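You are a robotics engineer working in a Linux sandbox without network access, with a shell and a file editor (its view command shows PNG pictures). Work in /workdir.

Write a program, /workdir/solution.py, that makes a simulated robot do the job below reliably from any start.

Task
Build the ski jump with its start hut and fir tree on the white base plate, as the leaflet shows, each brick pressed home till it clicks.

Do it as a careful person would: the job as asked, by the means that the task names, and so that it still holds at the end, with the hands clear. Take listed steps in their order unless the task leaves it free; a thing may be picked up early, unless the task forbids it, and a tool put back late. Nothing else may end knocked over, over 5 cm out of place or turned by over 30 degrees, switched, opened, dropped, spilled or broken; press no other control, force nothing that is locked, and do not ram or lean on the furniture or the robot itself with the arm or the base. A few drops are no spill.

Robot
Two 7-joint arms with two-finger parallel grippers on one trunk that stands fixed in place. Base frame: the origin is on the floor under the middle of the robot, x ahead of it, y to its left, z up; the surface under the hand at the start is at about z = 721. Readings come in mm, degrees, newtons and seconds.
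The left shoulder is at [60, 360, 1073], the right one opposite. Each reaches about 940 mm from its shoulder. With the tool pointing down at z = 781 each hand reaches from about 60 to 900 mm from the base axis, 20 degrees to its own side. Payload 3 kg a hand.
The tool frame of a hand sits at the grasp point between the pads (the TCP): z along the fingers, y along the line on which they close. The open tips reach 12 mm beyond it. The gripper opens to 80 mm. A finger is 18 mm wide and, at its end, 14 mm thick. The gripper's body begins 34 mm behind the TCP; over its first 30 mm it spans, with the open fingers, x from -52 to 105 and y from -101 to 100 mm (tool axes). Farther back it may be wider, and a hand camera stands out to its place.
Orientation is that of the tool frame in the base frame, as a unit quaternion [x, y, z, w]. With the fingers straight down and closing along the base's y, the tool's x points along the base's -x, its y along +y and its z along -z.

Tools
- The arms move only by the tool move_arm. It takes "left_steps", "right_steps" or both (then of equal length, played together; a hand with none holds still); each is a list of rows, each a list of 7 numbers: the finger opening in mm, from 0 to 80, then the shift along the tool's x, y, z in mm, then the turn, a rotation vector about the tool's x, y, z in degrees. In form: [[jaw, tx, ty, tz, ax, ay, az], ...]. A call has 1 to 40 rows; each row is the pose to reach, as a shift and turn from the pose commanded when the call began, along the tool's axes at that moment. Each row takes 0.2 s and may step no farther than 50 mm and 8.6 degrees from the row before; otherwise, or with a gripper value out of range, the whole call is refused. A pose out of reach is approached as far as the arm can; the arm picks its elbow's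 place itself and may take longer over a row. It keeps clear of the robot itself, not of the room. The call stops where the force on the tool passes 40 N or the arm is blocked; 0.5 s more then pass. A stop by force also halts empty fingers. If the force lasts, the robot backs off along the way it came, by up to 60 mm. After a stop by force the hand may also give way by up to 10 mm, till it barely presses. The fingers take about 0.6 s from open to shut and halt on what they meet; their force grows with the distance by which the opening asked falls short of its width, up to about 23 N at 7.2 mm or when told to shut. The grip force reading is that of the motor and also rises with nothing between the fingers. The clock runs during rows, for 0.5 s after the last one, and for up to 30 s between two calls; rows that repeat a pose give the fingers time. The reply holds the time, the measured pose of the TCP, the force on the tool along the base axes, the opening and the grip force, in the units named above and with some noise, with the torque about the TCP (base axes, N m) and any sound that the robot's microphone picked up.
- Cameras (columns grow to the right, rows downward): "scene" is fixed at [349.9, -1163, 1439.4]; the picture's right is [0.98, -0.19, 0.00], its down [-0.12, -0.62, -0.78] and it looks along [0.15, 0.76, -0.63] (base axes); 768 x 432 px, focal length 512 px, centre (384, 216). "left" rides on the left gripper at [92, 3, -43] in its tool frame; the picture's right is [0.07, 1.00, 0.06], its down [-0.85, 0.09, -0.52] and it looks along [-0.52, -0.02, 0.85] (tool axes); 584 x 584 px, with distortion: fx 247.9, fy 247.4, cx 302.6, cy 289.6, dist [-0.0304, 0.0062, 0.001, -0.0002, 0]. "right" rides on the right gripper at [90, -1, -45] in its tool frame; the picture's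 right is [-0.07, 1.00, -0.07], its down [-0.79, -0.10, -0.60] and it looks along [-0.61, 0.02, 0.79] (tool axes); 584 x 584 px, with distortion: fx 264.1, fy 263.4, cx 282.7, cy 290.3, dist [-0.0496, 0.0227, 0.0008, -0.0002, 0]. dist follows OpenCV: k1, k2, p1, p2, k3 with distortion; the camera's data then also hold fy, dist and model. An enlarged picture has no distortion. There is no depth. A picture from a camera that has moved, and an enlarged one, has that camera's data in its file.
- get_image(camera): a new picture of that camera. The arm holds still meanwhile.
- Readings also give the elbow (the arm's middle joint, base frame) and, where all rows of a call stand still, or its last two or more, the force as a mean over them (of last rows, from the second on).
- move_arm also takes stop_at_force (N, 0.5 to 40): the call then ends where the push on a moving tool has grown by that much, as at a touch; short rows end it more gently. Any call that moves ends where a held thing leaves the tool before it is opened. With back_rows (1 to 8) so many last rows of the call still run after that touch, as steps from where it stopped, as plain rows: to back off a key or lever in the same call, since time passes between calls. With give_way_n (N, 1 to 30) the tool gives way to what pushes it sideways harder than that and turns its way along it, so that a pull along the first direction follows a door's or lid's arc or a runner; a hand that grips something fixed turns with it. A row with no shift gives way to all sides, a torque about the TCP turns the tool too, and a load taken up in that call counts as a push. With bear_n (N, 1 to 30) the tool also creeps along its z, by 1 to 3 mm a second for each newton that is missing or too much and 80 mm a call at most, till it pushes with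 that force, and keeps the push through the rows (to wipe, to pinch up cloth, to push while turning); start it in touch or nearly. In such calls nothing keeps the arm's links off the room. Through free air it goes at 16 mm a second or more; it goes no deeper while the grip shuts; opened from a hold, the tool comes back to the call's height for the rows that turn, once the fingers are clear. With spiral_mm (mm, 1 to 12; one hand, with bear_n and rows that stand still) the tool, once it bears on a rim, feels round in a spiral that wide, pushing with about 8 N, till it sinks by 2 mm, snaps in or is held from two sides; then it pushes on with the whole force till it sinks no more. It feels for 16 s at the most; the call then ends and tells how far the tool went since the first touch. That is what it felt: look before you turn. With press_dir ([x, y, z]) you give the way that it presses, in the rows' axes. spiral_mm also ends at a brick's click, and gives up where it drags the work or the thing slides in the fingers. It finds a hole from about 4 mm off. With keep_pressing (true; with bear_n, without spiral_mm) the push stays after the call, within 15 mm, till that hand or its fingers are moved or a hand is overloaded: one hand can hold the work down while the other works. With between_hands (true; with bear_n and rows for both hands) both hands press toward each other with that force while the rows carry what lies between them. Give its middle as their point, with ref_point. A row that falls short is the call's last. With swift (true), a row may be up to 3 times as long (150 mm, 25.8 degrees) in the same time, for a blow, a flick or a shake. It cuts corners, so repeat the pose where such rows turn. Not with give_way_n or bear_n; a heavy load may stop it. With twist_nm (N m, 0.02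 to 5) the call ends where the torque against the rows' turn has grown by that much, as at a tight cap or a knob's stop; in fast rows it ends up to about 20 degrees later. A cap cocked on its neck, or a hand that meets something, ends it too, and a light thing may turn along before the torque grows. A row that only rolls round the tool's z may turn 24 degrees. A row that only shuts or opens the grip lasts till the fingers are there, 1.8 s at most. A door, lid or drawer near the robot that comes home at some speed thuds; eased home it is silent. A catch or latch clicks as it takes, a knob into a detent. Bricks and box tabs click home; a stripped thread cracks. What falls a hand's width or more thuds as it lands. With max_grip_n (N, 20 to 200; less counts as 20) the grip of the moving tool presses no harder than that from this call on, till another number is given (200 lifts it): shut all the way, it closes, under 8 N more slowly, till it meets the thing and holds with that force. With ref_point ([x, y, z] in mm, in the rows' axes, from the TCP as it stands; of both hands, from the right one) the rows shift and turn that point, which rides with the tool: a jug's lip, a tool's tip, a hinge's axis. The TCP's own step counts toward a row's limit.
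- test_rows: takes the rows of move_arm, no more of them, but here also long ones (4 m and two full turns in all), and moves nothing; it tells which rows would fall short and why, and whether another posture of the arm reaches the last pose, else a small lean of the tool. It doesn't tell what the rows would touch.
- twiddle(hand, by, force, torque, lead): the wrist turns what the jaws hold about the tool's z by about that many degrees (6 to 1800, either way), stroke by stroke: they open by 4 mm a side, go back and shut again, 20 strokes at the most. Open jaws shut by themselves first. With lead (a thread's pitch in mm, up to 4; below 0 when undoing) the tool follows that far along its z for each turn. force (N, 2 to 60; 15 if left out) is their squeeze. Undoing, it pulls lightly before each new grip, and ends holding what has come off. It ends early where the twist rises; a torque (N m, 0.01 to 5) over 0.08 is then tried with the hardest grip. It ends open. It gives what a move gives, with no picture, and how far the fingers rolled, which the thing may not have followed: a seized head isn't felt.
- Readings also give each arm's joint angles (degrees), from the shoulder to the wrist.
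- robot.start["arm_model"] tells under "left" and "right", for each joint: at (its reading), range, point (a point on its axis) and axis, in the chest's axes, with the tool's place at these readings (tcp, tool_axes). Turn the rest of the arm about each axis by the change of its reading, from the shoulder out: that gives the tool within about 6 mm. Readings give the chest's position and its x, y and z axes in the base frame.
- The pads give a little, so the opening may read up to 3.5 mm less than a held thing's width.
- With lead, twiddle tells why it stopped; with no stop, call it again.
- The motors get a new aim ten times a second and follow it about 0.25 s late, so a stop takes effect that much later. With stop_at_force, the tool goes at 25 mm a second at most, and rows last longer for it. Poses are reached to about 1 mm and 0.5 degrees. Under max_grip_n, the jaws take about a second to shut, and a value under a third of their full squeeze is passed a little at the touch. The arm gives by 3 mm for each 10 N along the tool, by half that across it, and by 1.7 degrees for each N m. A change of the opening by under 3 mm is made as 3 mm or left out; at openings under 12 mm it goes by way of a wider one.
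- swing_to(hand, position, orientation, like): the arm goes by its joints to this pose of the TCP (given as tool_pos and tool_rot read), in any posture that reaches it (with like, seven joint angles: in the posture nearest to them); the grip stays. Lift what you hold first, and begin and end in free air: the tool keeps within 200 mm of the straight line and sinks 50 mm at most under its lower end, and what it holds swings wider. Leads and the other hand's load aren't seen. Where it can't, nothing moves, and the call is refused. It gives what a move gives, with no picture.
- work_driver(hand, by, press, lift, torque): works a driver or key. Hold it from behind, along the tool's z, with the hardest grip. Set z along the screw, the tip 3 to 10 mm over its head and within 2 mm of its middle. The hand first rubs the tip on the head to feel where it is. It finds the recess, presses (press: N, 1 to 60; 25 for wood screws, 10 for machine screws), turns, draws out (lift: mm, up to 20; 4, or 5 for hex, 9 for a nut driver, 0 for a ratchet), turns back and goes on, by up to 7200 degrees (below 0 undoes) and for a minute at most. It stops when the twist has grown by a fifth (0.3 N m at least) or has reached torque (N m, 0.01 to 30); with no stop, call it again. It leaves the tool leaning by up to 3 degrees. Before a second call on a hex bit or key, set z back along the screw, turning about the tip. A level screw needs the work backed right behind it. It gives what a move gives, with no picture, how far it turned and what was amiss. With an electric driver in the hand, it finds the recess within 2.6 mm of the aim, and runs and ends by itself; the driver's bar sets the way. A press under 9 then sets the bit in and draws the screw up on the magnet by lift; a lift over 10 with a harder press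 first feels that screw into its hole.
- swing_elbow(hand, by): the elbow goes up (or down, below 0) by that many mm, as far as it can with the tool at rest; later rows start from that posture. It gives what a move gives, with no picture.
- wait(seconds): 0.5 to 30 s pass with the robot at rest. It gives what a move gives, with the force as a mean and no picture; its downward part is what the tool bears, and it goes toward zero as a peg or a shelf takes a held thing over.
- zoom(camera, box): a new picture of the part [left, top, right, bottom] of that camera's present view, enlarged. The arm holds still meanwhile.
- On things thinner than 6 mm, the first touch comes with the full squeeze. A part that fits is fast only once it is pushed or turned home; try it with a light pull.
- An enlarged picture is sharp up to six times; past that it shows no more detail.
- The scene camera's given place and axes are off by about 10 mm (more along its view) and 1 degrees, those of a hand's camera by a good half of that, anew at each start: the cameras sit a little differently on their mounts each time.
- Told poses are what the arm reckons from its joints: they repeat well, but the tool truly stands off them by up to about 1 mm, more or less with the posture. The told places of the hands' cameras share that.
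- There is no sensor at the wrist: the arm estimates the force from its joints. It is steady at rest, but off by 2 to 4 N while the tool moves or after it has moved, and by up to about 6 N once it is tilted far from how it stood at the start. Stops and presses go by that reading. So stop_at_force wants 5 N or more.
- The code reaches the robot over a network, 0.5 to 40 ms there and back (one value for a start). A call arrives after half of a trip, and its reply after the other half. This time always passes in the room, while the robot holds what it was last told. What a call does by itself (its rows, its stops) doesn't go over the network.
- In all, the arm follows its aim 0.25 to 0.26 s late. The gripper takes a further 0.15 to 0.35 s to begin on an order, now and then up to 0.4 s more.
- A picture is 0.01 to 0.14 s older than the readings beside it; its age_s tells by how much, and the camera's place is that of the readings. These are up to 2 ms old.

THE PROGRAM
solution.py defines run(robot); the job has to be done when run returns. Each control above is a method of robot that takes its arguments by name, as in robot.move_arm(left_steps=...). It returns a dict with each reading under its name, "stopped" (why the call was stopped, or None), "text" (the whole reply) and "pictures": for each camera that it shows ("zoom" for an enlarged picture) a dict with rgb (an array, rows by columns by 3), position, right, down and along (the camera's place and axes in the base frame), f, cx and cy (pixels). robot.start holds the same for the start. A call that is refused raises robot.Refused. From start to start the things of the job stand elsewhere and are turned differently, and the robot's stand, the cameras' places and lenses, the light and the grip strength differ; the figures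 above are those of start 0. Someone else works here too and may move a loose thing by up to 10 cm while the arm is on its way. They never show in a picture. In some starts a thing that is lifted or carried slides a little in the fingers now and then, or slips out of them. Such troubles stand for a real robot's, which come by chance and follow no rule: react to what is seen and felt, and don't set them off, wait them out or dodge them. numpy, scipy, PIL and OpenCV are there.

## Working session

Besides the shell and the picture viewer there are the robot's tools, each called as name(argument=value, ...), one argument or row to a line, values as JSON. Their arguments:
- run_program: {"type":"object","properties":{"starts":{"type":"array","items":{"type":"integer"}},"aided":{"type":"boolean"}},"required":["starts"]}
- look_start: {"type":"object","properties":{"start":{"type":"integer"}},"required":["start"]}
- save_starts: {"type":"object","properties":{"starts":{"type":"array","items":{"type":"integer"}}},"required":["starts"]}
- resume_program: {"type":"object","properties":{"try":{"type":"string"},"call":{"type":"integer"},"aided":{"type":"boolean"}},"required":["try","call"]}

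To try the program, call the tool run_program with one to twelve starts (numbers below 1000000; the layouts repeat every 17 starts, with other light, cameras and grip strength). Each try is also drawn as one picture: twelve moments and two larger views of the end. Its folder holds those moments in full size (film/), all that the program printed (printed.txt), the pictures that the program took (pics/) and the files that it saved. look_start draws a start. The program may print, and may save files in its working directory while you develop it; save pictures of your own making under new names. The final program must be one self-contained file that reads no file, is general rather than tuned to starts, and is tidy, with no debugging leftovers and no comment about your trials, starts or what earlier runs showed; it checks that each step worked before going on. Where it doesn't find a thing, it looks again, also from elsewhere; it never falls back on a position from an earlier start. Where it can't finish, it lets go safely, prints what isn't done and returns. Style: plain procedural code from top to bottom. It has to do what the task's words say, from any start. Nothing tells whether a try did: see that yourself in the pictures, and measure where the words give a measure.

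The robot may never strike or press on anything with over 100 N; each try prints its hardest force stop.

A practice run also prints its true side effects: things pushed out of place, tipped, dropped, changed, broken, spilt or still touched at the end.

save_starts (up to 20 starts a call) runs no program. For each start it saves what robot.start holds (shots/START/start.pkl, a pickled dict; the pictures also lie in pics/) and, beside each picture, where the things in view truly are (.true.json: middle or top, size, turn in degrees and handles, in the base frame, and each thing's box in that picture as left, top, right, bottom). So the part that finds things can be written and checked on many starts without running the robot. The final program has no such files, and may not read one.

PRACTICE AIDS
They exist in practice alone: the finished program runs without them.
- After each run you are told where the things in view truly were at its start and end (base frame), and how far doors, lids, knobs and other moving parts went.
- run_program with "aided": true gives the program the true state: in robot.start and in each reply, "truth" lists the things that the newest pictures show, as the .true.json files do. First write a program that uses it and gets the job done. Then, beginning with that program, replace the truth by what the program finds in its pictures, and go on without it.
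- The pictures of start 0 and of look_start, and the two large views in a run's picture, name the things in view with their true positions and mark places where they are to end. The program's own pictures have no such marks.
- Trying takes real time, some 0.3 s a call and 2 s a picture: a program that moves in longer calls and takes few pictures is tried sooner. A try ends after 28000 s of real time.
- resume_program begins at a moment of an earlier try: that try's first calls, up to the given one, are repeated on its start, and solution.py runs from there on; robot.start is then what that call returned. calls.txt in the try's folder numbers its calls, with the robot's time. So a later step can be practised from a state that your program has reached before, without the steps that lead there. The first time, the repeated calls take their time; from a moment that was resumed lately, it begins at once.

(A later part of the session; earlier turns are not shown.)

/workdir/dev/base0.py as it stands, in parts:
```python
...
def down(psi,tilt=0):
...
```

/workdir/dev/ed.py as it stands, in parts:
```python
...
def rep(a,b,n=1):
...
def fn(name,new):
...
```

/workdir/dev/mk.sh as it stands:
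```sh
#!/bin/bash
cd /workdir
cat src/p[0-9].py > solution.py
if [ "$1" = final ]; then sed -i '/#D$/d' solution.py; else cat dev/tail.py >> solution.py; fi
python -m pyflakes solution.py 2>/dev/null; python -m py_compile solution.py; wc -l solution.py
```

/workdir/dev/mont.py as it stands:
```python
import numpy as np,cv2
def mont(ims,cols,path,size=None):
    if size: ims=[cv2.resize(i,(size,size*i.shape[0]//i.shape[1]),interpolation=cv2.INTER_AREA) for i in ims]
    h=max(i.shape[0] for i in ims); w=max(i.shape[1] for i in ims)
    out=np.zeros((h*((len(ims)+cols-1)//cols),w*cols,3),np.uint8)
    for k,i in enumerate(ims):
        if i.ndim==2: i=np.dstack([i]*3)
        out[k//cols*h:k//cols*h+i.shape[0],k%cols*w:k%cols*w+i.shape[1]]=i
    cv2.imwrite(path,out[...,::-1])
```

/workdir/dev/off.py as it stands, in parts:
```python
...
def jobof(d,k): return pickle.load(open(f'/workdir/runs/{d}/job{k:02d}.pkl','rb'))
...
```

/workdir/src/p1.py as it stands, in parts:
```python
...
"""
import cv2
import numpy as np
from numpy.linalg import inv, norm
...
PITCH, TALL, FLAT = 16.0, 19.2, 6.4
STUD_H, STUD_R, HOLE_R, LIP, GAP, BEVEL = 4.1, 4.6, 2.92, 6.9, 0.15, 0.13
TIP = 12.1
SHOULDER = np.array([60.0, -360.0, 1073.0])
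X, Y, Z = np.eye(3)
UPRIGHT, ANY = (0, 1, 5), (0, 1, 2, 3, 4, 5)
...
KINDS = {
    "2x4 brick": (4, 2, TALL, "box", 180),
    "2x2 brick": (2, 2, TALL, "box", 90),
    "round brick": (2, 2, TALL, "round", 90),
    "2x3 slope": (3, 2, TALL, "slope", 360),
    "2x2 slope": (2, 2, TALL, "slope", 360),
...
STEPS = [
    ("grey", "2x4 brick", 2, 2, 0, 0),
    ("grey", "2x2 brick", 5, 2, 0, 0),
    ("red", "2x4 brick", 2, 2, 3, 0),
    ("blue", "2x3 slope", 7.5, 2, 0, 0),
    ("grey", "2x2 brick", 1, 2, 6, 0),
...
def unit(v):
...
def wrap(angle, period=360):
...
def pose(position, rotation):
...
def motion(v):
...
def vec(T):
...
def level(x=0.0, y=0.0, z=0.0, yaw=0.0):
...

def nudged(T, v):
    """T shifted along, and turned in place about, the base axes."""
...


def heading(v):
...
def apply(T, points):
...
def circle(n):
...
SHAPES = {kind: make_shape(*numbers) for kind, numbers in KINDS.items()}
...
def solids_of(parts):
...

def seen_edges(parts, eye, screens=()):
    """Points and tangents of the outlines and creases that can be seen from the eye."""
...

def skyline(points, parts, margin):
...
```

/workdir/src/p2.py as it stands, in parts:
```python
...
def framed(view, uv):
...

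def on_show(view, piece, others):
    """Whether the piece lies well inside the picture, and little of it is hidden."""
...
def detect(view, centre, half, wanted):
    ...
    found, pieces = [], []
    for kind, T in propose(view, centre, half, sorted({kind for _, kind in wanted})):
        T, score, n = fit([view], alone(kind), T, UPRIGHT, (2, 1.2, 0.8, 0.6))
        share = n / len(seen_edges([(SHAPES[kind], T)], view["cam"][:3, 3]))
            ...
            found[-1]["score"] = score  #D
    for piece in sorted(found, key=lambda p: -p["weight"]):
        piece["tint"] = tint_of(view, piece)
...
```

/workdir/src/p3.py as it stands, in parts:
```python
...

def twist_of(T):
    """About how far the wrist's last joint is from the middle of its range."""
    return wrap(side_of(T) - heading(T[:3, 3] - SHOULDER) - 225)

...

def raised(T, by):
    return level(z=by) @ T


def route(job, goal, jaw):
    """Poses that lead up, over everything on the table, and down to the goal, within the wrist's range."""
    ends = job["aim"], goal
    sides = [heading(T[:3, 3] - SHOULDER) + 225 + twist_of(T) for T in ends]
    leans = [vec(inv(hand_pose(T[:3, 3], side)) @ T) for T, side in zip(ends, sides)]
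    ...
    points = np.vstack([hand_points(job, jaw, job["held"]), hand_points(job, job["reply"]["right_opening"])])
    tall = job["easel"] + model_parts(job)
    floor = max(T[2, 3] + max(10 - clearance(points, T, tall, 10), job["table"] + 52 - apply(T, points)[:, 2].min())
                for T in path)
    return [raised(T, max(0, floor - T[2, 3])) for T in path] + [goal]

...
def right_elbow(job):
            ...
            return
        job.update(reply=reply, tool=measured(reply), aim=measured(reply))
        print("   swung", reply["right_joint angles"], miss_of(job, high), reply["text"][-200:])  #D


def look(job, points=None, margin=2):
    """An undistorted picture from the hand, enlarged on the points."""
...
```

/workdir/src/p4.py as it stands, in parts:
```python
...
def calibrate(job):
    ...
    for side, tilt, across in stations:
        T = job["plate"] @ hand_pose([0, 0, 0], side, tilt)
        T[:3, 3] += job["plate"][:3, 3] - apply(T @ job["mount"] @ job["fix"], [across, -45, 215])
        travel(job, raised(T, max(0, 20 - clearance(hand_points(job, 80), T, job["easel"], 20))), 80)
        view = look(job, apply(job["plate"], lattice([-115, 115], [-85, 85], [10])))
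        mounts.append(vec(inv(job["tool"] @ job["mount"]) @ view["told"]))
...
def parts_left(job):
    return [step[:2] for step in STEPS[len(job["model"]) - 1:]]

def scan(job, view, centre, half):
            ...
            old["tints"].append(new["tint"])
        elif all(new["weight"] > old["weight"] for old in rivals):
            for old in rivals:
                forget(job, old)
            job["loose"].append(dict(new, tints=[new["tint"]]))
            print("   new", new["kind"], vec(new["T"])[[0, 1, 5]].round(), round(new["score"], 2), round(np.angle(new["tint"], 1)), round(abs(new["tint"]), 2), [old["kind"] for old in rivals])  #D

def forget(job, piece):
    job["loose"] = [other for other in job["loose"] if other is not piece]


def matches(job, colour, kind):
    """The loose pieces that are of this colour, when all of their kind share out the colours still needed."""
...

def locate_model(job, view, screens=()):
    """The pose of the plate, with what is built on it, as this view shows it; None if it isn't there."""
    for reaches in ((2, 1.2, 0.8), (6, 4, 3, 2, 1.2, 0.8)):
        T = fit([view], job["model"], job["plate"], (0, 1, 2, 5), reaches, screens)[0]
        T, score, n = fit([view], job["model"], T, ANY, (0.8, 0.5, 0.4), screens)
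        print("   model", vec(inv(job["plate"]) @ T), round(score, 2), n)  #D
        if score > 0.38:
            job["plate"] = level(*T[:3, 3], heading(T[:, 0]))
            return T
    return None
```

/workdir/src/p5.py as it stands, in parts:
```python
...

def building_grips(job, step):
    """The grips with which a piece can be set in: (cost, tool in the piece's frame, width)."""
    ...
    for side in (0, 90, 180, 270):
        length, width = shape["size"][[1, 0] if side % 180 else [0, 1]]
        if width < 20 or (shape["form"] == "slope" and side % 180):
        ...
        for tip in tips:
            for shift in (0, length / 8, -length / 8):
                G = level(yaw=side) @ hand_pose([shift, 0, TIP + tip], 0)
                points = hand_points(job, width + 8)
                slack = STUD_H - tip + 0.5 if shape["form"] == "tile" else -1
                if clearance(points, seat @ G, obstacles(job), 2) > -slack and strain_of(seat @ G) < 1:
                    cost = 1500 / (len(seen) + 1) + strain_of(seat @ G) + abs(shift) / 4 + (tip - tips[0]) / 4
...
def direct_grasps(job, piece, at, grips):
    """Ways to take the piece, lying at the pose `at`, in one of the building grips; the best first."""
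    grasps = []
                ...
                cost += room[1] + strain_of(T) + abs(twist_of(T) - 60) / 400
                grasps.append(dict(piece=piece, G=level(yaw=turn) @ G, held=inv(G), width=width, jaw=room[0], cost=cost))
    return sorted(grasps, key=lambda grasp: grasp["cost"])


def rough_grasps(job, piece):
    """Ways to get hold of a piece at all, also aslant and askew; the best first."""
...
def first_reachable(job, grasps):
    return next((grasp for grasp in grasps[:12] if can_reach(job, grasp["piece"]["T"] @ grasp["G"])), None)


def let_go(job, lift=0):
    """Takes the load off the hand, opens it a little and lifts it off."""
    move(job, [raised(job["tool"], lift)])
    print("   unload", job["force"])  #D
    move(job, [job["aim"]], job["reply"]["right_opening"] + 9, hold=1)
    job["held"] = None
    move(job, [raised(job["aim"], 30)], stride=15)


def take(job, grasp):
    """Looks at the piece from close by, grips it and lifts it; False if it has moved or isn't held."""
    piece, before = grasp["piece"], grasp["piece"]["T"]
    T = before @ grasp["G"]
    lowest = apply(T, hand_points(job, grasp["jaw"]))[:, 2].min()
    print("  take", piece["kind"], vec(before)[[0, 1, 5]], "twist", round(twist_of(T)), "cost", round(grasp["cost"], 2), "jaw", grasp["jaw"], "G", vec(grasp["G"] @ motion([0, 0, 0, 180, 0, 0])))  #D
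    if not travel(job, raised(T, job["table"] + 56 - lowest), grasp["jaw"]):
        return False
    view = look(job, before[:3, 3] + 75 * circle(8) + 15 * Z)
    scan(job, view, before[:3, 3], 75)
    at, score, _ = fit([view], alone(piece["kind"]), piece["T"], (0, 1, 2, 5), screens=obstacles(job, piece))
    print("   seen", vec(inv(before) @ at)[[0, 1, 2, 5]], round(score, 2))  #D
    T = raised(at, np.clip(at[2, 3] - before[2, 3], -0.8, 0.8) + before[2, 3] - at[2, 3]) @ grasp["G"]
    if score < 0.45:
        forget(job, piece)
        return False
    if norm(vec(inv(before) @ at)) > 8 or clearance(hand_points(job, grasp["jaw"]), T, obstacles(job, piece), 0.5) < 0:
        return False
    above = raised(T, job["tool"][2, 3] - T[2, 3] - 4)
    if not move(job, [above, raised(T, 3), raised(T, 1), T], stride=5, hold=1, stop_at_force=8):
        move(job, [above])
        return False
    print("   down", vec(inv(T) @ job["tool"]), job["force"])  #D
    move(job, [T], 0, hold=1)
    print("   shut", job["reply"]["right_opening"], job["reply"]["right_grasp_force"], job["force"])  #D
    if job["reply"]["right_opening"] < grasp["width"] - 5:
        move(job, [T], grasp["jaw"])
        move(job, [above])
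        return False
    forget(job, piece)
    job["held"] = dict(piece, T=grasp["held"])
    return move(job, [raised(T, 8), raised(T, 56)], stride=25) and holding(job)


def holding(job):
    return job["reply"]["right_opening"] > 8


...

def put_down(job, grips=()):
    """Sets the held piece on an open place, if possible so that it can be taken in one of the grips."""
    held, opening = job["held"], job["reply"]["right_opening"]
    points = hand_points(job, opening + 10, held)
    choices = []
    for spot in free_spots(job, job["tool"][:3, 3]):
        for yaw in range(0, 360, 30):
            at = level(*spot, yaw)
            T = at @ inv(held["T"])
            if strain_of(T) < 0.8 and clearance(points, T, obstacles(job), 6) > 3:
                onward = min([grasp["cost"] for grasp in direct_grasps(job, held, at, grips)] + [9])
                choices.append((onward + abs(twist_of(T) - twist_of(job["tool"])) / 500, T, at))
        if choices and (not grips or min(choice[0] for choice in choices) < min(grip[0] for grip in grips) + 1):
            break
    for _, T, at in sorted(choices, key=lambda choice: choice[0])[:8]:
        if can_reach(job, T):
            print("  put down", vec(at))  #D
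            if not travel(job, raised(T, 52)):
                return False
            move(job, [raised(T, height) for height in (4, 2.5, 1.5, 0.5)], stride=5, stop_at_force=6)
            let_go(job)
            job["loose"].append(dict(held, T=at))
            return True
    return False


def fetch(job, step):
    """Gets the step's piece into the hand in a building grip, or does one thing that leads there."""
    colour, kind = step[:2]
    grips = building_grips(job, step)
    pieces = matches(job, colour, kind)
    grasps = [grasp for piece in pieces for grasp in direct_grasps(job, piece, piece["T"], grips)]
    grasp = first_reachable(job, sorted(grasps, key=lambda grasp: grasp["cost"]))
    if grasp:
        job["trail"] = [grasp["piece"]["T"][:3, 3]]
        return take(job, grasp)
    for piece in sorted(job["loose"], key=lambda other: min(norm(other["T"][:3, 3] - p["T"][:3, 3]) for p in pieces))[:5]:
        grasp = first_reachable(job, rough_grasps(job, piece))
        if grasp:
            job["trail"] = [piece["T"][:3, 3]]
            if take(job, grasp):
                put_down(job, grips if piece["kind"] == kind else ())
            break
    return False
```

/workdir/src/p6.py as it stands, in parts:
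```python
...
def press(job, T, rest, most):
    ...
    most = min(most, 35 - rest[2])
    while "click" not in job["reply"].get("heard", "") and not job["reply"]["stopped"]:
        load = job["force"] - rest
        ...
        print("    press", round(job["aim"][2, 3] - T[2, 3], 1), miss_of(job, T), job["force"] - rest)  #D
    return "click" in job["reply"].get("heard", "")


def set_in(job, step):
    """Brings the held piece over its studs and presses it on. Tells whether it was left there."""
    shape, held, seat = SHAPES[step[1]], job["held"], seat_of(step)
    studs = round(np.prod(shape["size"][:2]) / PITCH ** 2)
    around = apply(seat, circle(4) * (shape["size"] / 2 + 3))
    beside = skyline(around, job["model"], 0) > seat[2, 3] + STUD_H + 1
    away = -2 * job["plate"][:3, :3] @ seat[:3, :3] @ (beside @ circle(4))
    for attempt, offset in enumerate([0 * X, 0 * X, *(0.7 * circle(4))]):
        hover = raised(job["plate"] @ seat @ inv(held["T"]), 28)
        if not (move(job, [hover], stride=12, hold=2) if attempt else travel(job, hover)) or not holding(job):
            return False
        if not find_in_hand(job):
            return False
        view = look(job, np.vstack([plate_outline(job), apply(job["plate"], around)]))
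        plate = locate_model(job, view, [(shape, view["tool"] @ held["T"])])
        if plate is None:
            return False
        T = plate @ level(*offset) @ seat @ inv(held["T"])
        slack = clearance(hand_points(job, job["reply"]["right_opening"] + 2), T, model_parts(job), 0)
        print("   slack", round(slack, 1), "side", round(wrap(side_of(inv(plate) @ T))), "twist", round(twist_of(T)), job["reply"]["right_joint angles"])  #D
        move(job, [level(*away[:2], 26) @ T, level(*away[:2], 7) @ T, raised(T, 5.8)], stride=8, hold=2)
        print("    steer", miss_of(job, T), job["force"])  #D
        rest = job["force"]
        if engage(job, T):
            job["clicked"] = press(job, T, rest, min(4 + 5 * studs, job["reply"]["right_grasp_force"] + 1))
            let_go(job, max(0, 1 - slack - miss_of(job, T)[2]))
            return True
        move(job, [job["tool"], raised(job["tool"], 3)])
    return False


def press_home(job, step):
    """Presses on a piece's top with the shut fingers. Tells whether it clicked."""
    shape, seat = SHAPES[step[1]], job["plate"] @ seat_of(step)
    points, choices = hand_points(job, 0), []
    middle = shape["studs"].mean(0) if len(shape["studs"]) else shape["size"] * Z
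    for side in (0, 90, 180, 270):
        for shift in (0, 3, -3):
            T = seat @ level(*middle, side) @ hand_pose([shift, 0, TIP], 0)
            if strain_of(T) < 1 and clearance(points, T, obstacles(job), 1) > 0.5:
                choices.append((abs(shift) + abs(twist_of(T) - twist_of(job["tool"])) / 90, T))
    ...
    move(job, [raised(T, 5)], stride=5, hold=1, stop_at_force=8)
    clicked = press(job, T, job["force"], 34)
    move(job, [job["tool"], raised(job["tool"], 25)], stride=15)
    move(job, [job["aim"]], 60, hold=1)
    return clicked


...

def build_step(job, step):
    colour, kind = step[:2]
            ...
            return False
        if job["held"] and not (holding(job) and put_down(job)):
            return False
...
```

View /tmp/m.png

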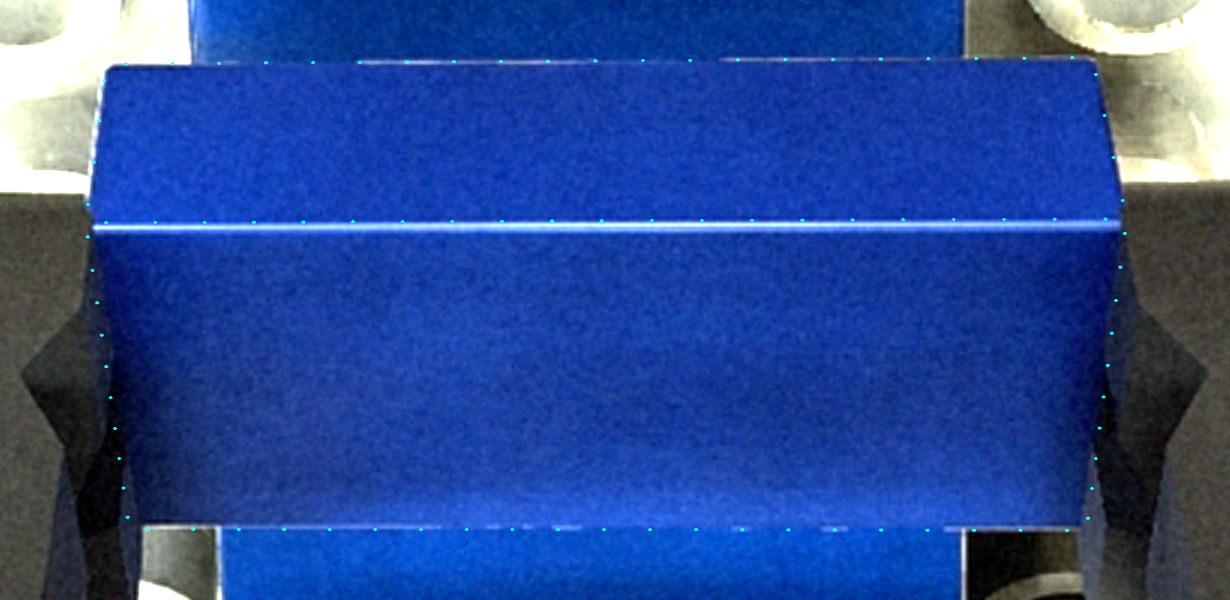

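```bash
cd /workdir; cp -r src /tmp/src_018; cat > /tmp/e.py <<'EOF'
exec(open('/workdir/dev/ed.py').read())
# ---- geometry
fn("raised", "")
rep('''def nudged(T, v):''', '''def raised(T, by):
    return level(z=by) @ T


def nudged(T, v):''')
rep('''def seen_edges(parts''', '''def depth_in(points, parts):
    """How deep each point lies in the parts; below 0 outside them."""
    return np.max([(planes[:, 3] - points @ planes[:, :3].T).min(1) for planes in solids_of(parts)], axis=0)


def seen_edges(parts''')
# ---- vision
fn("propose", '''
def propose(view, centre, half, stances, least=0.35, count=8):
    """Likely poses near the centre for each (kind, way to lie), by sliding its top edges over the picture."""
    step = 1.25
    pad = int(max(norm(SHAPES[kind]["size"]) for kind, _ in stances) / 2 / step) + 4
    grid = square(centre, half + pad * step, step)
    n = len(grid) - 2 * pad
    fields, maps, proposals = {}, {}, []
    for kind, stance in stances:
        shape = SHAPES[kind]
        edges = seen_edges([(shape, stance)], 1e4 * Z)
        edges = edges[abs(edges[:, 5]) < 0.75]
        edges = edges[np.linspace(0, len(edges) - 1, int(4 * np.sqrt(len(edges)))).astype(int)]
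        layers = np.round(edges[:, 2] * 3 / FLAT).astype(int)
        best, best_yaw = np.zeros((n, n), np.int16), np.zeros((n, n))
        for yaw in np.arange(0, shape["period"] if abs(stance[2, 2]) > 0.99 else 360, 260 / norm(shape["size"][:2])):
            turn = level(yaw=yaw)
            cells = np.round(apply(turn, edges[:, :3])[:, :2] / step).astype(int) + pad
            slants = np.round(heading(apply(turn, edges[:, 3:]).T) / 15).astype(int) % 12
            total = np.zeros((n, n), np.int16)
            for (i, j), layer, slant in zip(cells.tolist(), layers.tolist(), slants.tolist()):
                if layer not in fields:
                    fields[layer] = edge_field(view, grid + Z * layer * FLAT / 3)
                if (layer, slant) not in maps:
                    maps[layer, slant] = (-100 * fields[layer] * np.exp(-1j * np.pi * slant / 6)).real.astype(np.int16)
                total += maps[layer, slant][j:j + n, i:i + n]
            best_yaw[total > best] = yaw
            best = np.maximum(best, total)
        for _ in range(count):
            j, i = np.unravel_index(best.argmax(), best.shape)
            merit = best[j, i] / (100 * len(edges))
            if merit < least:
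                break
            proposals.append(dict(kind=kind, T=level(*grid[j + pad, i + pad], best_yaw[j, i]) @ stance,
                                  weight=merit * np.sqrt(len(edges))))
            best[max(j - 6, 0):j + 7, max(i - 6, 0):i + 7] = 0
    return ranked(proposals)


def ranked(pieces):
    return sorted(pieces, key=lambda piece: -piece["weight"])
''')
rep('''def on_show(view''', '''def middle_of(piece):
    return apply(piece["T"], SHAPES[piece["kind"]]["size"] * Z / 2)


def on_show(view''')
rep('''    for kind, T in propose(view, centre, half, sorted({kind for _, kind in wanted})):
        T, score, n = fit([view], alone(kind), T, UPRIGHT, (2, 1.2, 0.8, 0.6))''',
'''    for guess in propose(view, centre, half, [(kind, np.eye(4)) for kind in {kind for _, kind in wanted}]):
        kind = guess["kind"]
        T, score, n = fit([view], alone(kind), guess["T"], UPRIGHT, (2, 1.2, 0.8, 0.6))''')
rep('''for piece in sorted(found, key=lambda p: -p["weight"]):''', 'for piece in ranked(found):')
# ---- hand
fn("move", '''
def take_note(job, reply):
    """Keeps the readings, the clicks, and the place where a held piece was lost."""
    before = job["tool"]
    job.update(reply=reply, tool=measured(reply), force=np.array(reply["right_wrist_force"]))
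    job["clicked"] |= "click" in reply.get("heard", "")
    if "heard" in reply: print("   heard", reply["heard"])  #D
    slipped = "left the tool" in (reply["stopped"] or "")
    if job["held"] and (slipped or reply["right_opening"] < job["held"]["width"] - 5):
        job["trail"].append((job["held"]["kind"], (job["tool"] if slipped else before)[:3, 3]))
        print("   LOST", reply["clock"], job["trail"][-1], slipped, reply["right_opening"])  #D
        job["held"] = None


def move(job, poses, jaw=None, stride=40, hold=0, **options):
    """Moves the right hand straight through the poses; False if it was stopped or lost what it held."""
    job["jaw"] = job["jaw"] if jaw is None else min(jaw, 80)
    rows, held = rows_for(job["aim"], poses, job["jaw"], stride), job["held"]
    path = [job["aim"] @ motion(row[1:]) for row in rows + rows[-1:] * hold]
    for leg in (path[k:k + 40] for k in range(0, len(path), 40)):
        take_note(job, job["robot"].move_arm(right_steps=rows_for(job["aim"], leg, job["jaw"], 49, 8.5), **options))
        if job["reply"]["stopped"]:
            print("   STOP", job["reply"]["clock"], job["reply"]["stopped"], job["tool"][:3, 3], job["force"])  #D
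            line = [job["aim"] @ motion(row[1:]) for row in rows_for(job["aim"], leg, 0, 0.3, 0.1)]
            nearest = min(line, key=lambda T: norm(miss_of(job, T)))
            job["aim"] = nearest if "row's line" in job["reply"]["text"] else job["tool"]
            return False
        job["aim"] = leg[-1]
    return job["held"] is held
''')
rep('''    floor = max(T[2, 3] + max(10 - clearance(points, T, tall, 10), job["table"] + 52 - apply(T, points)[:, 2].min())
                for T in path)
    return [raised(T, max(0, floor - T[2, 3])) for T in path] + [goal]''',
'''    floors = [T[2, 3] + max(10 - clearance(points, T, tall, 10), job["table"] + 52 - apply(T, points)[:, 2].min())
              for T in path]
    floors = ndimage.maximum_filter(floors, 5)
    floors = np.minimum(np.maximum.accumulate(floors), np.maximum.accumulate(floors[::-1])[::-1])
    return [raised(T, max(0, floor - T[2, 3])) for T, floor in zip(path, floors)] + [goal]''')
rep('''    tall = job["easel"] + model_parts(job)
''', '''    tall = job["easel"] + model_parts(job) + parts_of(piece for piece in job["loose"] if piece["fallen"])
''')
rep('''        job.update(reply=reply, tool=measured(reply), aim=measured(reply))
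        print("   swung", reply["right_joint angles"], miss_of(job, high), reply["text"][-200:])  #D''',
'''        take_note(job, reply)
        job["aim"] = job["tool"]
        print("   swung", reply["right_joint angles"])  #D''')
rep('''def look(job''', '''def face(job, target, side, tilt=0, across=0):
    """Takes the camera to where it looks down at the target from the heading `side`."""
    T = hand_pose([0, 0, 0], side, tilt)
    T[:3, 3] = target - apply(T @ job["mount"] @ job["fix"], [across, -45, 215])
    rise = 20 - clearance(hand_points(job, 80, job["held"]), T, obstacles(job), 20)
    travel(job, raised(T, max(0, rise)), None if job["held"] else 80)


def look(job''')
rep('''        T = job["plate"] @ hand_pose([0, 0, 0], side, tilt)
        T[:3, 3] += job["plate"][:3, 3] - apply(T @ job["mount"] @ job["fix"], [across, -45, 215])
        travel(job, raised(T, max(0, 20 - clearance(hand_points(job, 80), T, job["easel"], 20))), 80)
''', '''        face(job, job["plate"][:3, 3], heading(job["plate"][:, 0]) + side, tilt, across)
''')
rep('''def twist_of(T):
    """About how far the wrist's last joint is from the middle of its range."""
    return wrap(side_of(T) - heading(T[:3, 3] - SHOULDER) - 225)''', '''def easy_side(place):
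    """The camera's heading at which the wrist's last joint is in the middle of its range."""
    return heading(place - SHOULDER) + 225


def twist_of(T):
    return wrap(side_of(T) - easy_side(T[:3, 3]))''')
rep('[heading(T[:3, 3] - SHOULDER) + 225 + twist_of(T) for T in ends]', '[easy_side(T[:3, 3]) + twist_of(T) for T in ends]')
# ---- finding
rep('''        elif all(new["weight"] > old["weight"] for old in rivals):''',
    '''        elif all(new["weight"] > old["weight"] for old in rivals) and skyline(shell(new, -4), fixed, 0).max() < 0:''')
rep('dict(new, tints=[new["tint"]])', 'dict(new, tints=[new["tint"]], fallen=False)')
fn("forget", '''
def forget(job, piece):
    job["loose"] = [other for other in job["loose"] if other is not piece]
    job["trail"].append((piece["kind"], piece["T"][:3, 3]))
''')
fn("search", '''
def rests(job, piece, slack):
    """Whether the piece touches the table or other things, within the slack, and isn't sunk in them."""
    points, things = shell(piece, 0), obstacles(job)
    core = points + unit(middle_of(piece) - points) * min(slack, 8)
    under = job["table"] - points[:, 2].min()
    return under < slack and max(under, depth_in(points, things).max()) > -slack and (depth_in(core, things) > 0).mean() < slack / 30


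def fallen_in(job, views, centre, half, part, tips):
    """Readings of a piece near the centre that lies on any face, leans or lies on other things; the best first."""
    colour, kind = part
    shape, centre, found = SHAPES[kind], np.r_[centre[:2], job["table"]], []
    top = max(skyline(centre[None], model_parts(job), half)[0] - job["table"], TALL)
    turns = [motion([0, 0, 0, tip, 0, 0]) @ level(z=-shape["size"][2] / 2, yaw=yaw)
             for tip in tips for yaw in range(0, shape["period"] if tip % 180 else 1, 90)]
    stances = [(kind, raised(T, height - apply(T, shape["edges"][:, :3])[:, 2].min()))
               for T in turns for height in np.arange(5, top + 10, TALL)]
    for view in views:
        guesses = (guess for guess in propose(view, centre, half, stances, 0.25, 2 + half // 25)
                   if colour_gap(tint_of(view, guess), colour) < 0.25 and rests(job, guess, 14))
        for guess in islice(guesses, 20 + half // 3):
            T = fit([view], alone(kind), guess["T"], ANY, (3, 2, 1.2), obstacles(job))[0]
            T, score, n = fit(views, alone(kind), T, ANY, (4, 3, 2, 1.2, 0.8, 0.6), obstacles(job))
            piece = dict(kind=kind, T=T, score=score, weight=n * (score - 0.4), fallen=True)
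            piece["tints"] = [tint_of(view, piece)]
            if score > 0.45 and colour_gap(piece["tints"][0], colour) < 0.25 and rests(job, piece, 9 / len(views)):
                found.append(piece)
    return ranked(found)


def find_fallen(job, view, centre, part):
    """Looks from three sides at what may be the fallen piece, and lists it if the views agree."""
    hints = fallen_in(job, [view], centre, 150, part, range(0, 181, 45))
    for _ in range(3):
        if not hints:
            return
        place, views = middle_of(hints[0]), []
        print("   hint", part, place.round(), hints[0]["T"][:3, 2], round(hints[0]["score"], 2), round(hints[0]["weight"]), len(hints))  #D
        for twist in (-115, 0, 115):
            face(job, place, easy_side(place) + twist, -5)
            views.append(look(job, place + 75 * circle(8)))
        found = fallen_in(job, views, place, 30, part, range(0, 181, 30))
        if found: print("   fallen", middle_of(found[0]).round(), found[0]["T"][:3, 2], round(found[0]["score"], 2), round(found[0]["weight"]))  #D
        if found and found[0]["score"] > 0.5:
            job["loose"].append(found[0])
            return
        hints = [hint for hint in hints if norm(middle_of(hint) - place) > 25]


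def search(job, kinds, views):
    """Looks down on the table, from the likely places outward, till no piece of these kinds is missing."""
    grid = square(np.r_[job["plate"][:2, 3], job["table"]], 800, 20)
    spots = grid.reshape(-1, 3)
    unseen = 1.0 * (abs(norm(spots[:, :2] - SHOULDER[:2], axis=1) - 590) < 380) * (spots[:, 0] > 150)
    unseen[skyline(spots, job["easel"], 0) > 0] = 0
    last = [(200, place) for kind, place in job["trail"] if kind in kinds][-1:]
    for count in range(views):
        if not missing(job, kinds):
            return
        places = [job["plate"][:3, 3], *(piece["T"][:3, 3] for piece in job["loose"]), *(at for _, at in job["trail"])]
        likely = unseen * sum(odds * np.exp(-(norm((spots - place)[:, :2], axis=1) / 130) ** 2)
                              for odds, place in last + [(1, place) for place in places])
        spot = spots[ndimage.uniform_filter(likely.reshape(grid.shape[:2]), 11).argmax()]
        out = (spot - SHOULDER) * [1, 1, 0]
        stand = SHOULDER * [1, 1, 0] + unit(out) * np.clip(norm(out) - 50, 320, 740) + Z * (job["table"] + 320)
        travel(job, hand_pose(stand, easy_side(spot) - 45 + 25 * (count % 3)), 80)
        view = look(job, spot + 175 * circle(8))
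        print("search", spot)  #D
        scan(job, view, spot, 170)
        if len(kinds) == 1:
            for part in missing(job, kinds):
                dump(job, view=view, spot=spot, part=part)  #D
                find_fallen(job, view, spot, part)
        covered = framed(view, pixels(view, spots[:, None] + 45 * circle(4) + 15 * Z)).all(1)
        unseen[covered & (abs(spots - spot).max(1) < 190)] *= 0.03
        unseen[abs(spots - spot).max(1) < 110] *= 0.5
''')
fn("missing", '''
def missing(job, kinds):
    left = [part for part in parts_left(job) if part[1] in kinds]
    return [part for part in sorted(set(left)) if len(matches(job, *part)) < left.count(part)]
''')
fn("locate_model", '''
def locate_model(job, view, screens=()):
    """The pose of the plate, with what is built on it, as this view shows it; None if it isn't there."""
    for reaches in ((2, 1.2, 0.8), (6, 4, 3, 2, 1.2, 0.8)):
        T = fit([view], job["model"], job["plate"], (0, 1, 2, 5), reaches, screens)[0]
        T, score, n = fit([view], job["model"], T, ANY, (0.8, 0.5, 0.4), screens)
        one_stud_off = max(fit([view], job["model"], T @ level(*shift), UPRIGHT, [0.4], screens)[1]
                           for shift in PITCH * circle(4))
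        print("   model", vec(inv(job["plate"]) @ T), round(score, 2), round(one_stud_off, 2), n)  #D
        if score > max(0.5, one_stud_off):
            job["plate"] = level(*T[:3, 3], heading(T[:, 0]))
            return T
    return None


def find_model(job):
    """Looks for the plate from higher up, as it may have been moved; False if it isn't found."""
    last = job["plate"]
    for twist in (0, -70, 70):
        face(job, last[:3, 3] + 110 * Z, easy_side(last[:3, 3]) + twist, 10)
        view = look(job, last[:3, 3] + 210 * circle(8))
        fits = [fit([view], job["model"], guess["T"] @ level(yaw=0 if guess["T"][:, 0] @ last[:, 0] > 0 else 180), UPRIGHT)
                for guess in propose(view, last[:3, 3], 130, [("base plate", np.eye(4))], 0.05, 12)]
        T, score, _ = max(fits + [(last, 0, 0)], key=lambda result: result[1])
        print("   refound", vec(inv(last) @ T), round(score, 2))  #D
        if score > 0.5:
            job["plate"] = T
            return True
    return False
''')
rep("import cv2\n", "from itertools import islice\n\nimport cv2\n")
# ---- taking
rep('''            for shift in (0, length / 8, -length / 8):
                G = level(yaw=side) @ hand_pose([shift, 0, TIP + tip], 0)
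                points = hand_points(job, width + 8)
''', '''            for shift in (0, 4, -4):
                G = level(yaw=side) @ hand_pose([shift, 0, TIP + tip], 0)
                points = np.vstack([hand_points(job, width), hand_points(job, width + 8)])
''')
rep('''        length, width = shape["size"][[1, 0] if side % 180 else [0, 1]]''', '''        width = shape["size"][0 if side % 180 else 1]''')
fn("rough_grasps", '''
def release_pose(job, held):
    """The hand's pose over a surface at z = 0 in which the held piece is let go as upright as can be."""
    tilts = np.arange(-55, 70)
    ups = np.c_[np.sin(np.radians(tilts)), 0 * tilts, -np.cos(np.radians(tilts))]
    foot = (shell(held, 0) @ ups.T).min(0)
    fall = np.maximum(foot + 1 - (hand_points(job, 40) @ ups.T).min(0), 0)
    upright = ups @ held["T"][:3, 2]
    falls_back = (upright < 0.25) & (SHAPES[held["kind"]]["size"][2] < TALL)
    best = np.argmin(np.arccos(np.clip(upright, -1, 1)) + fall / 10 + 10 * falls_back + abs(tilts) / 1000)
    return hand_pose([0, 0, fall[best] - foot[best]], 0, tilts[best])


def rough_grasps(job, piece):
    """Ways to get hold of a piece however it lies, also aslant and askew; first those that best stand it up."""
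    shape, at, middle = SHAPES[piece["kind"]], piece["T"], middle_of(piece)
    if shape["form"] == "round" and abs(at[2, 2]) < 0.98:
        at = at @ level(yaw=heading(at[2]))
    points, hand, grasps = shell(piece, 0), hand_points(job, 40), []
    body = [(dict(shape, solids=shape["solids"][:1]), piece["T"])]
    for k, way in product(range(3), (1, -1)):
        across = way * at[:3, k]
        if abs(across[2]) > 0.5:
            continue
        ahead = unit(np.cross(across, Z))
        frame = pose(middle, np.c_[ahead, across, np.cross(ahead, across)])
        length, width, _ = np.ptp(apply(inv(frame), points), axis=0)
        end = max(length / 2 - 9, 5)
        for tilt, shift, rise in product((0, 15, 25, 35, 45, -12, -20), (0, end, -end), (1.5, 7, 13, 20, 35)):
            T = frame @ hand_pose([shift, 0, 0], 0, tilt) @ level(z=-8)
            tip = apply(T, lattice([-9, 9], [0], [TIP]))[:, 2].min()
            T[:3, 3] += frame[:3, 2] * (max(points[:, 2].min(), job["table"]) + rise - tip) / frame[2, 2]
            pad = depth_in(apply(T, lattice([-8, -4, 0, 4, 8], [0], np.linspace(-4, 11, 6))), body) > 0
            held = dict(piece, T=inv(T) @ piece["T"])
            if pad.sum() < 3 or apply(T, hand)[:, 2].min() < job["table"] + 1 or shell(held, 0)[:, 2].min() < -30:
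                continue
            lean = np.arccos(np.clip((release_pose(job, held) @ held["T"])[2, 2], -1, 1))
            cost = 4 * lean + abs(tilt) / 40 + abs(shift) / 30 - pad.mean() + (shape["form"] == "slope" and k != 1)
            for skew in (0, 15, -15, 30, -30):
                turned = frame @ level(shift, yaw=skew) @ level(-shift) @ inv(frame) @ T
                span = width / np.cos(np.radians(skew)) + 30 * np.tan(np.radians(abs(skew)))
                if strain_of(turned) < 1:
                    grasps.append(dict(piece=piece, G=inv(piece["T"]) @ turned, held=held["T"], width=width, jaw=span,
                                       cost=cost + strain_of(turned) + abs(skew) / 15))
    rooms = ((grasp, room_for(job, piece, piece["T"] @ grasp["G"], grasp["jaw"])) for grasp in cheapest(grasps))
    return cheapest(islice((dict(grasp, jaw=room[0], cost=grasp["cost"] + room[1]) for grasp, room in rooms if room), 40))


def cheapest(grasps):
    return sorted(grasps, key=lambda grasp: grasp["cost"])
''')
rep('''jaw=room[0], cost=cost))
    return sorted(grasps, key=lambda grasp: grasp["cost"])''', '''jaw=room[0], cost=cost))
    return grasps''')
rep("in one of the building grips; the best first.", "in one of the building grips.")
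rep("import islice", "import islice, product")
rep("grasps[:12]", "grasps[:40]")
fn("let_go", '''
def let_go(job, lift=0):
    """Takes the load off the hand, opens it a little and lifts it off."""
    job["held"] = None
    move(job, [raised(job["tool"], lift)])
    print("   unload", job["force"])  #D
    move(job, [job["aim"]], job["reply"]["right_opening"] + 9, hold=1)
    move(job, [raised(job["aim"], 30)], stride=15)
''')
fn("take", '''
def take(job, grasp):
    """Looks at the piece from close by, grips it and lifts it; False if it has moved or isn't held."""
    piece, before = grasp["piece"], grasp["piece"]["T"]
    T, points = before @ grasp["G"], hand_points(job, grasp["jaw"])
    up = unit(Z - T[2, 1] * T[:3, 1])
    back = max(job["table"] + 56, shell(piece, 0)[:, 2].max() + 13) - apply(T, TIP * Z)[2] + 9 * abs(T[2, 0])
    print("  take", piece["kind"], vec(before), "twist", round(twist_of(T)), "cost", round(grasp["cost"], 2), "jaw", round(grasp["jaw"]), "up", T[2, :3])  #D
    if not travel(job, level(*up * back) @ T, grasp["jaw"]):
        return False
    view = look(job, middle_of(piece) + 75 * circle(8))
    scan(job, view, before[:3, 3], 75)
    free = ANY if piece["fallen"] else (0, 1, 2, 5)
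    at, score, _ = fit([view], alone(piece["kind"]), piece["T"], free, screens=obstacles(job, piece))
    print("   seen", vec(inv(before) @ at), round(score, 2))  #D
    T = raised(at, np.clip(at[2, 3] - before[2, 3], -0.8, 0.8) + before[2, 3] - at[2, 3]) @ grasp["G"]
    if score < 0.45:
        forget(job, piece)
        return False
    if norm(vec(inv(before) @ at)) > 8 or clearance(points, T, obstacles(job, piece), 0.5) < 0:
        piece["T"] = at
        return False
    way = [level(*up * height) @ T for height in (back - 4, 3, 1, 0)]
    if not move(job, way, stride=5, hold=1, stop_at_force=8):
        move(job, way[:1])
        return False
    print("   down", vec(inv(T) @ job["tool"]), job["force"])  #D
    move(job, [T], 0, hold=1)
    print("   shut", job["reply"]["right_opening"], job["reply"]["right_grasp_force"], job["force"])  #D
    forget(job, piece)
    if job["reply"]["right_opening"] < grasp["width"] - 5:
        move(job, [T], grasp["jaw"])
        move(job, way[:1])
        return False
    job["held"] = dict(piece, T=grasp["held"], width=grasp["width"])
    return move(job, [level(*up * 8) @ T, way[0]], stride=25)
''')
fn("holding", "")
fn("put_down", '''
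def put_down(job, grips=()):
    """Stands the held piece on an open place, if possible so that it can be taken in one of the grips."""
    held = job["held"]
    points = hand_points(job, job["reply"]["right_opening"] + 10, held)
    release, choices = release_pose(job, held), []
    for spot in free_spots(job, job["tool"][:3, 3]):
        for yaw in range(0, 360, 30):
            T = level(*spot, yaw) @ release
            at = level(*(T @ held["T"])[:2, 3], spot[2], heading((T @ held["T"])[:, 0]))
            if strain_of(T) < 0.8 and clearance(points, T, obstacles(job), 6) > 3:
                onward = min([grasp["cost"] for grasp in direct_grasps(job, held, at, grips)] + [9])
                inward = max(0, unit(SHOULDER - spot)[:2] @ T[:2, 2])
                choices.append(dict(T=T, at=at, cost=onward + 10 * inward + abs(twist_of(T) - twist_of(job["tool"])) / 500))
        if choices and cheapest(choices)[0]["cost"] < min([grip[0] for grip in grips] + [9]) + 1:
            break
    choice = next((choice for choice in cheapest(choices)[:16] if can_reach(job, choice["T"])), None)
    if not choice or not travel(job, raised(choice["T"], 52)):
        return
    T, at = choice["T"], choice["at"]
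    print("  put down", vec(at), "up", (T @ held["T"])[2, 2].round(2), T[2, :3])  #D
    view = look(job, at[:3, 3] + 75 * circle(8))
    view["screens"].append((SHAPES[held["kind"]], view["tool"] @ held["T"]))
    scan(job, view, at[:3, 3], 60)
    if clearance(points, T, obstacles(job), 3) > 0:
        move(job, [raised(T, height) for height in (8, 6, 4, 2.5, 1.5, 0.5)], stride=5, stop_at_force=6)
        if job["held"] and miss_of(job, T)[2] < 10:
            let_go(job)
            job["trail"].append((held["kind"], at[:3, 3]))
            if (T @ held["T"])[2, 2] > 0.98:
                job["loose"].append(dict(held, T=at, weight=0, fallen=False))
''')
fn("fetch", '''
def fetch(job, step):
    """Gets the step's piece into the hand in a building grip, or does one thing that leads there."""
    pieces = matches(job, *step[:2])
    pieces = [piece for piece in pieces if piece["fallen"]] or pieces
    grips = building_grips(job, step, pieces[0] if pieces[0]["fallen"] else None)
    grasp = first_reachable(job, cheapest(grasp for piece in pieces if piece["T"][2, 2] > 0.995
                                          for grasp in direct_grasps(job, piece, piece["T"], grips)))
    if grasp:
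        return take(job, grasp)
    crowded = pieces[0]["T"] if grips else job["plate"] @ seat_of(step)
    for piece in sorted(job["loose"], key=lambda other: norm((other["T"] - crowded)[:2, 3])):
        grasp = norm((piece["T"] - crowded)[:2, 3]) < 130 and first_reachable(job, rough_grasps(job, piece))
        if grasp:
            if take(job, grasp):
                put_down(job, grips if piece is pieces[0] else ())
            break
    return False
''')
rep("def building_grips(job, step):", "def building_grips(job, step, spare):")
rep("if clearance(points, seat @ G, obstacles(job), 2)", "if clearance(points, seat @ G, obstacles(job, spare), 2)")
# ---- setting in
fn("engage", '''
def engage(job, target):
    """Dabs the held piece onto its studs till it sinks onto them instead of resting on their tops."""
    held = job["held"]
    aim = T = target @ inv(held["T"])
    for _ in range(3):
        aim = nudged(aim, -0.5 * miss_of(job, T) * [1, 1, 0, 1, 1, 1])
        move(job, [raised(aim, height) for height in (5.5, 5.5, 4.5, 3.5, 2.2, 0.8)])
        print("    dab", miss_of(job, T), job["force"], "aim", aim[:2, 3] - T[:2, 3])  #D
        if job["held"] and (job["clicked"] or miss_of(job, T)[2] < 3.6):
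            return True
        if not job["held"] or not find_in_hand(job):
            return False
        if norm(vec(inv(target) @ T @ held["T"]) * [1, 1, 1, 0.3, 0.3, 0.3]) > 1.3:
            off = miss_of(job, target @ inv(held["T"]))
            return norm(off[:2]) < 1.5 and off[2] < 3.6
    return False
''')
rep('''while "click" not in job["reply"].get("heard", "") and not job["reply"]["stopped"]:''', '''while not job["clicked"] and not job["reply"]["stopped"]:''')
rep('''
    return "click" in job["reply"].get("heard", "")''', '')
fn("set_in", '''
def set_in(job, step):
    """Brings the held piece over its studs and presses it on. Tells whether it was left there."""
    shape, held, seat = SHAPES[step[1]], job["held"], seat_of(step)
    studs = round(np.prod(shape["size"][:2]) / PITCH ** 2)
    around = apply(seat, circle(4) * (shape["size"] / 2 + 3))
    beside = skyline(around, job["model"], 0) > seat[2, 3] + STUD_H + 1
    away = -2 * beside @ circle(4)
    for offset in [0 * X, 0 * X, 0 * X, *(0.7 * circle(4))]:
        hover = raised(job["plate"] @ seat @ inv(held["T"]), 28)
        near = norm(miss_of(job, hover)[:2]) < 5
        if not (move(job, [hover], stride=12, hold=2) if near else travel(job, hover)):
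            return False
        view = look(job, np.vstack([plate_outline(job), apply(job["plate"], around)]))
        plate = locate_model(job, view, [(shape, view["tool"] @ held["T"])])
        if plate is None:
            if find_model(job) and job["held"]:
                continue
            return False
        if not find_in_hand(job):
            return False
        target = plate @ level(*offset) @ seat
        T = target @ inv(held["T"])
        slack = clearance(hand_points(job, job["reply"]["right_opening"] + 2), T, model_parts(job), 0)
        print("   slack", round(slack, 1), "side", round(wrap(side_of(inv(plate) @ T))), "twist", round(twist_of(T)), job["reply"]["right_joint angles"])  #D
        if slack < -2.2 or T[2, 2] > -0.96:
            return False
        way = [target @ level(*shift) @ inv(held["T"]) for shift in (away + 26 * Z, away + 7 * Z, 5.8 * Z)]
        job["clicked"] = False
        arrived = move(job, way, stride=5, hold=2, stop_at_force=9)
        print("    steer", miss_of(job, T), job["force"])  #D
        rest = job["force"]
        if arrived and engage(job, target):
            T = target @ inv(held["T"])
            press(job, T, rest, min(4 + 5 * studs, job["reply"]["right_grasp_force"] + 1))
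            if job["clicked"] or miss_of(job, T)[2] < 3.6:
                let_go(job, max(0, 1 - slack - miss_of(job, T)[2]))
                return True
        if not job["held"] or not move(job, [job["tool"], raised(job["tool"], 3)]):
            return False
    return False
''')
rep('''Presses on a piece's top with the shut fingers. Tells whether it clicked.''', '''Presses on a piece's top with the shut fingers. Tells whether it clicked or is felt to be all the way down.''')
rep('''    clicked = press(job, T, job["force"], 34)
''', '''    press(job, T, job["force"], 34)
    home = job["clicked"] or abs(miss_of(job, T)[2] + 0.5) < 1.5
''')
rep("    return clicked\n", "    return home\n")
fn("build_step", '''
def make_fast(job, step):
    """Checks that the piece sits in its place, and presses on it till it is home."""
    home = job["clicked"]
    for _ in range(4):
        off = seated(job, step)
        if off is None or off.max() > 6:
            place = apply(job["plate"], seat_of(step)[:3, 3])
            face(job, place, side_of(job["tool"]) - 60 * np.sign(twist_of(job["tool"])))
        elif home:
            return True
        else:
            home = press_home(job, step)
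    job["trail"].append((step[1], apply(job["plate"], seat_of(step)[:3, 3])))
    return False


def build_step(job, step):
    """Finds the step's piece and builds it in, starting over where something goes wrong."""
    for _ in range(14):
        if job["held"]:
            put_down(job)
            continue
        search(job, [step[1]], 16)
        if not matches(job, *step[:2]):
            return False
        right_elbow(job)
        if fetch(job, step) and set_in(job, step) and make_fast(job, step):
            job["model"].append((SHAPES[step[1]], seat_of(step)))
            return True
    return False
''')
fn("run", '''
def build(job):
    left = measured(job["reply"], "left")
    park = [raised(left, max(0, SHOULDER[2] - left[2, 3])), hand_pose([400, -SHOULDER[1], SHOULDER[2]], 180)]
    job["robot"].move_arm(left_steps=rows_for(left, park, 80, 45))

    if not any(find_plate(job) and find_leaflet(job) and calibrate(job) and find_leaflet(job) for _ in range(3)):
        print("The base plate or the leaflet wasn't found.")
        return
    search(job, KINDS, 24)
    print("missing", missing(job, KINDS), len(job["loose"]), job["reply"]["clock"])  #D
    seen = [piece["T"][:3, 3] for piece in job["loose"]] + [*plate_outline(job), job["easel"][0][1][:3, 3]]
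    job["ground"] = cv2.convexHull(np.float32(seen)[:, :2].copy())

    for step in STEPS:
        print("STEP", step, job["reply"]["clock"]); dump(job)  #D
        if not build_step(job, step):
            return


def run(robot):
    start = robot.start
    job = dict(robot=robot, reply=start, tool=measured(start), aim=measured(start), jaw=80, held=None, clicked=False,
               lens=start["pictures"]["right"], fix=np.eye(4), table=ROUGH_TABLE, model=[], easel=[], loose=[], trail=[])
    job["mount"] = inv(job["tool"]) @ told_camera(job["lens"])
    try:
        build(job)
    except robot.Refused as refusal:
        print("A call was refused:", refusal)

    if job["held"]:
        put_down(job)
    if job["held"]:
        move(job, [raised(job["tool"], job["table"] - job["tool"][2, 3])], stride=5, stop_at_force=6)
        let_go(job)
    move(job, [raised(job["tool"], max(0, job["table"] + 300 - job["tool"][2, 3]))], hold=2)
    if len(job["model"]) > len(STEPS):
        print("The ski jump, the start hut and the fir tree are built.")
    else:
        print("Not built in:", ", ".join(" ".join(part) for part in parts_left(job)))
''')
rep('STEPS[len(job["model"]) - 1:]', 'STEPS[len(job["model"][1:]):]')
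rep("TIP = 12.1\n", "TIP, ROUGH_TABLE = 12.1, 721.0\n")
EOF
python /tmp/e.py; cat > dev/tail.py <<'EOF'


np.set_printoptions(suppress=True, precision=2, linewidth=200)
_run = run
def run(robot):
    import traceback
    try:
        _run(robot)
    except Exception:
        print(traceback.format_exc())
    print(' ' * 2500)
def dump(job, **more):
    import pickle
    name = f'job{len(job["model"]) - 1:02d}' + (f'_{job["reply"]["clock"]:.0f}' if more else '')
    if more: more["view"] = {k: v for k, v in more["view"].items() if k != "tones"}
    pickle.dump({k: v for k, v in job.items() if k not in ('robot', 'lens', 'reply')} | more, open(name + '.pkl', 'wb'))
EOF
dev/mk.sh
```

```text
1347 solution.py
```

```bash
cd /workdir; cat > /tmp/a.py <<'EOF'
exec(open('/workdir/dev/off.py').read())
job=jobof('018_start1',15)
for p in job['loose']: p['fallen']=False
for kind in KINDS:
  out=[]
  for tip,yaw in ((0,0),(90,0),(90,90),(180,0)):
    sh=SHAPES[kind]
    T=motion([0,0,0,tip,0,0])@level(z=-sh['size'][2]/2,yaw=yaw)
    T=level(680,-520,job['table']-apply(T,sh['edges'][:,:3])[:,2].min(),20)@T
    p=dict(kind=kind,T=T,fallen=True)
    t=time.time(); g=rough_grasps(job,p)
    if not g: out.append('none'); continue
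    g0=g[0]; H=T@g0['G']; R=release_pose(job,dict(p,T=g0['held']))
    low=apply(R,shell(dict(p,T=g0['held']),0))[:,2].min()
    out.append(f"{np.degrees(np.arcsin(H[2,0])):.0f}>{np.degrees(np.arcsin(R[2,0])):.0f} lean{np.degrees(np.arccos(min(1,(R@g0['held'])[2,2]))):.0f} f{low:.0f} w{g0['width']:.0f} {time.time()-t:.1f}s")
  print(kind,' | '.join(out))
EOF
python /tmp/a.py
```

```text
2x4 brick 0>0 lean0 f0 w63 0.3s | -20>58 lean12 f0 w63 0.3s | -20>59 lean11 f-0 w31 0.2s | -20>65 lean95 f0 w31 0.3s
2x2 brick 0>0 lean0 f0 w31 0.3s | -20>58 lean12 f0 w31 0.3s | -20>58 lean12 f0 w31 0.3s | -20>59 lean101 f0 w31 0.3s
round brick 0>0 lean0 f0 w32 0.3s | -20>58 lean12 f0 w32 0.4s | -20>58 lean12 f0 w32 0.4s | -20>59 lean101 f0 w32 0.3s
2x3 slope 0>0 lean0 f0 w31 0.3s | -20>58 lean12 f0 w47 0.3s | -20>58 lean12 f0 w31 0.4s | -20>62 lean98 f0 w31 0.3s
2x2 slope 0>0 lean0 f0 w31 0.3s | -20>58 lean12 f0 w31 0.3s | -20>58 lean12 f0 w31 0.3s | -20>59 lean101 f0 w31 0.3s
window 0>0 lean0 f0 w15 0.4s | -20>61 lean9 f-0 w31 0.2s | -20>61 lean9 f0 w15 0.3s | -20>60 lean100 f0 w15 0.4s
tile 0>0 lean0 f0 w15 0.2s | -20>57 lean13 f1 w31 0.2s | -20>58 lean12 f0 w15 0.3s | -20>60 lean100 f-0 w15 0.2s
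2x4 plate 0>0 lean0 f0 w63 0.2s | -20>58 lean12 f0 w63 0.3s | -20>58 lean12 f0 w31 0.2s | -20>65 lean95 f-0 w31 0.2s
3x4 plate 0>0 lean0 f0 w63 0.2s | -20>58 lean12 f0 w63 0.3s | -20>58 lean12 f0 w47 0.2s | -20>65 lean95 f-0 w47 0.2s
4x4 plate 0>0 lean0 f0 w63 0.2s | -20>58 lean12 f0 w63 0.2s | -20>58 lean12 f0 w63 0.2s | -20>65 lean95 f-0 w63 0.2s
```

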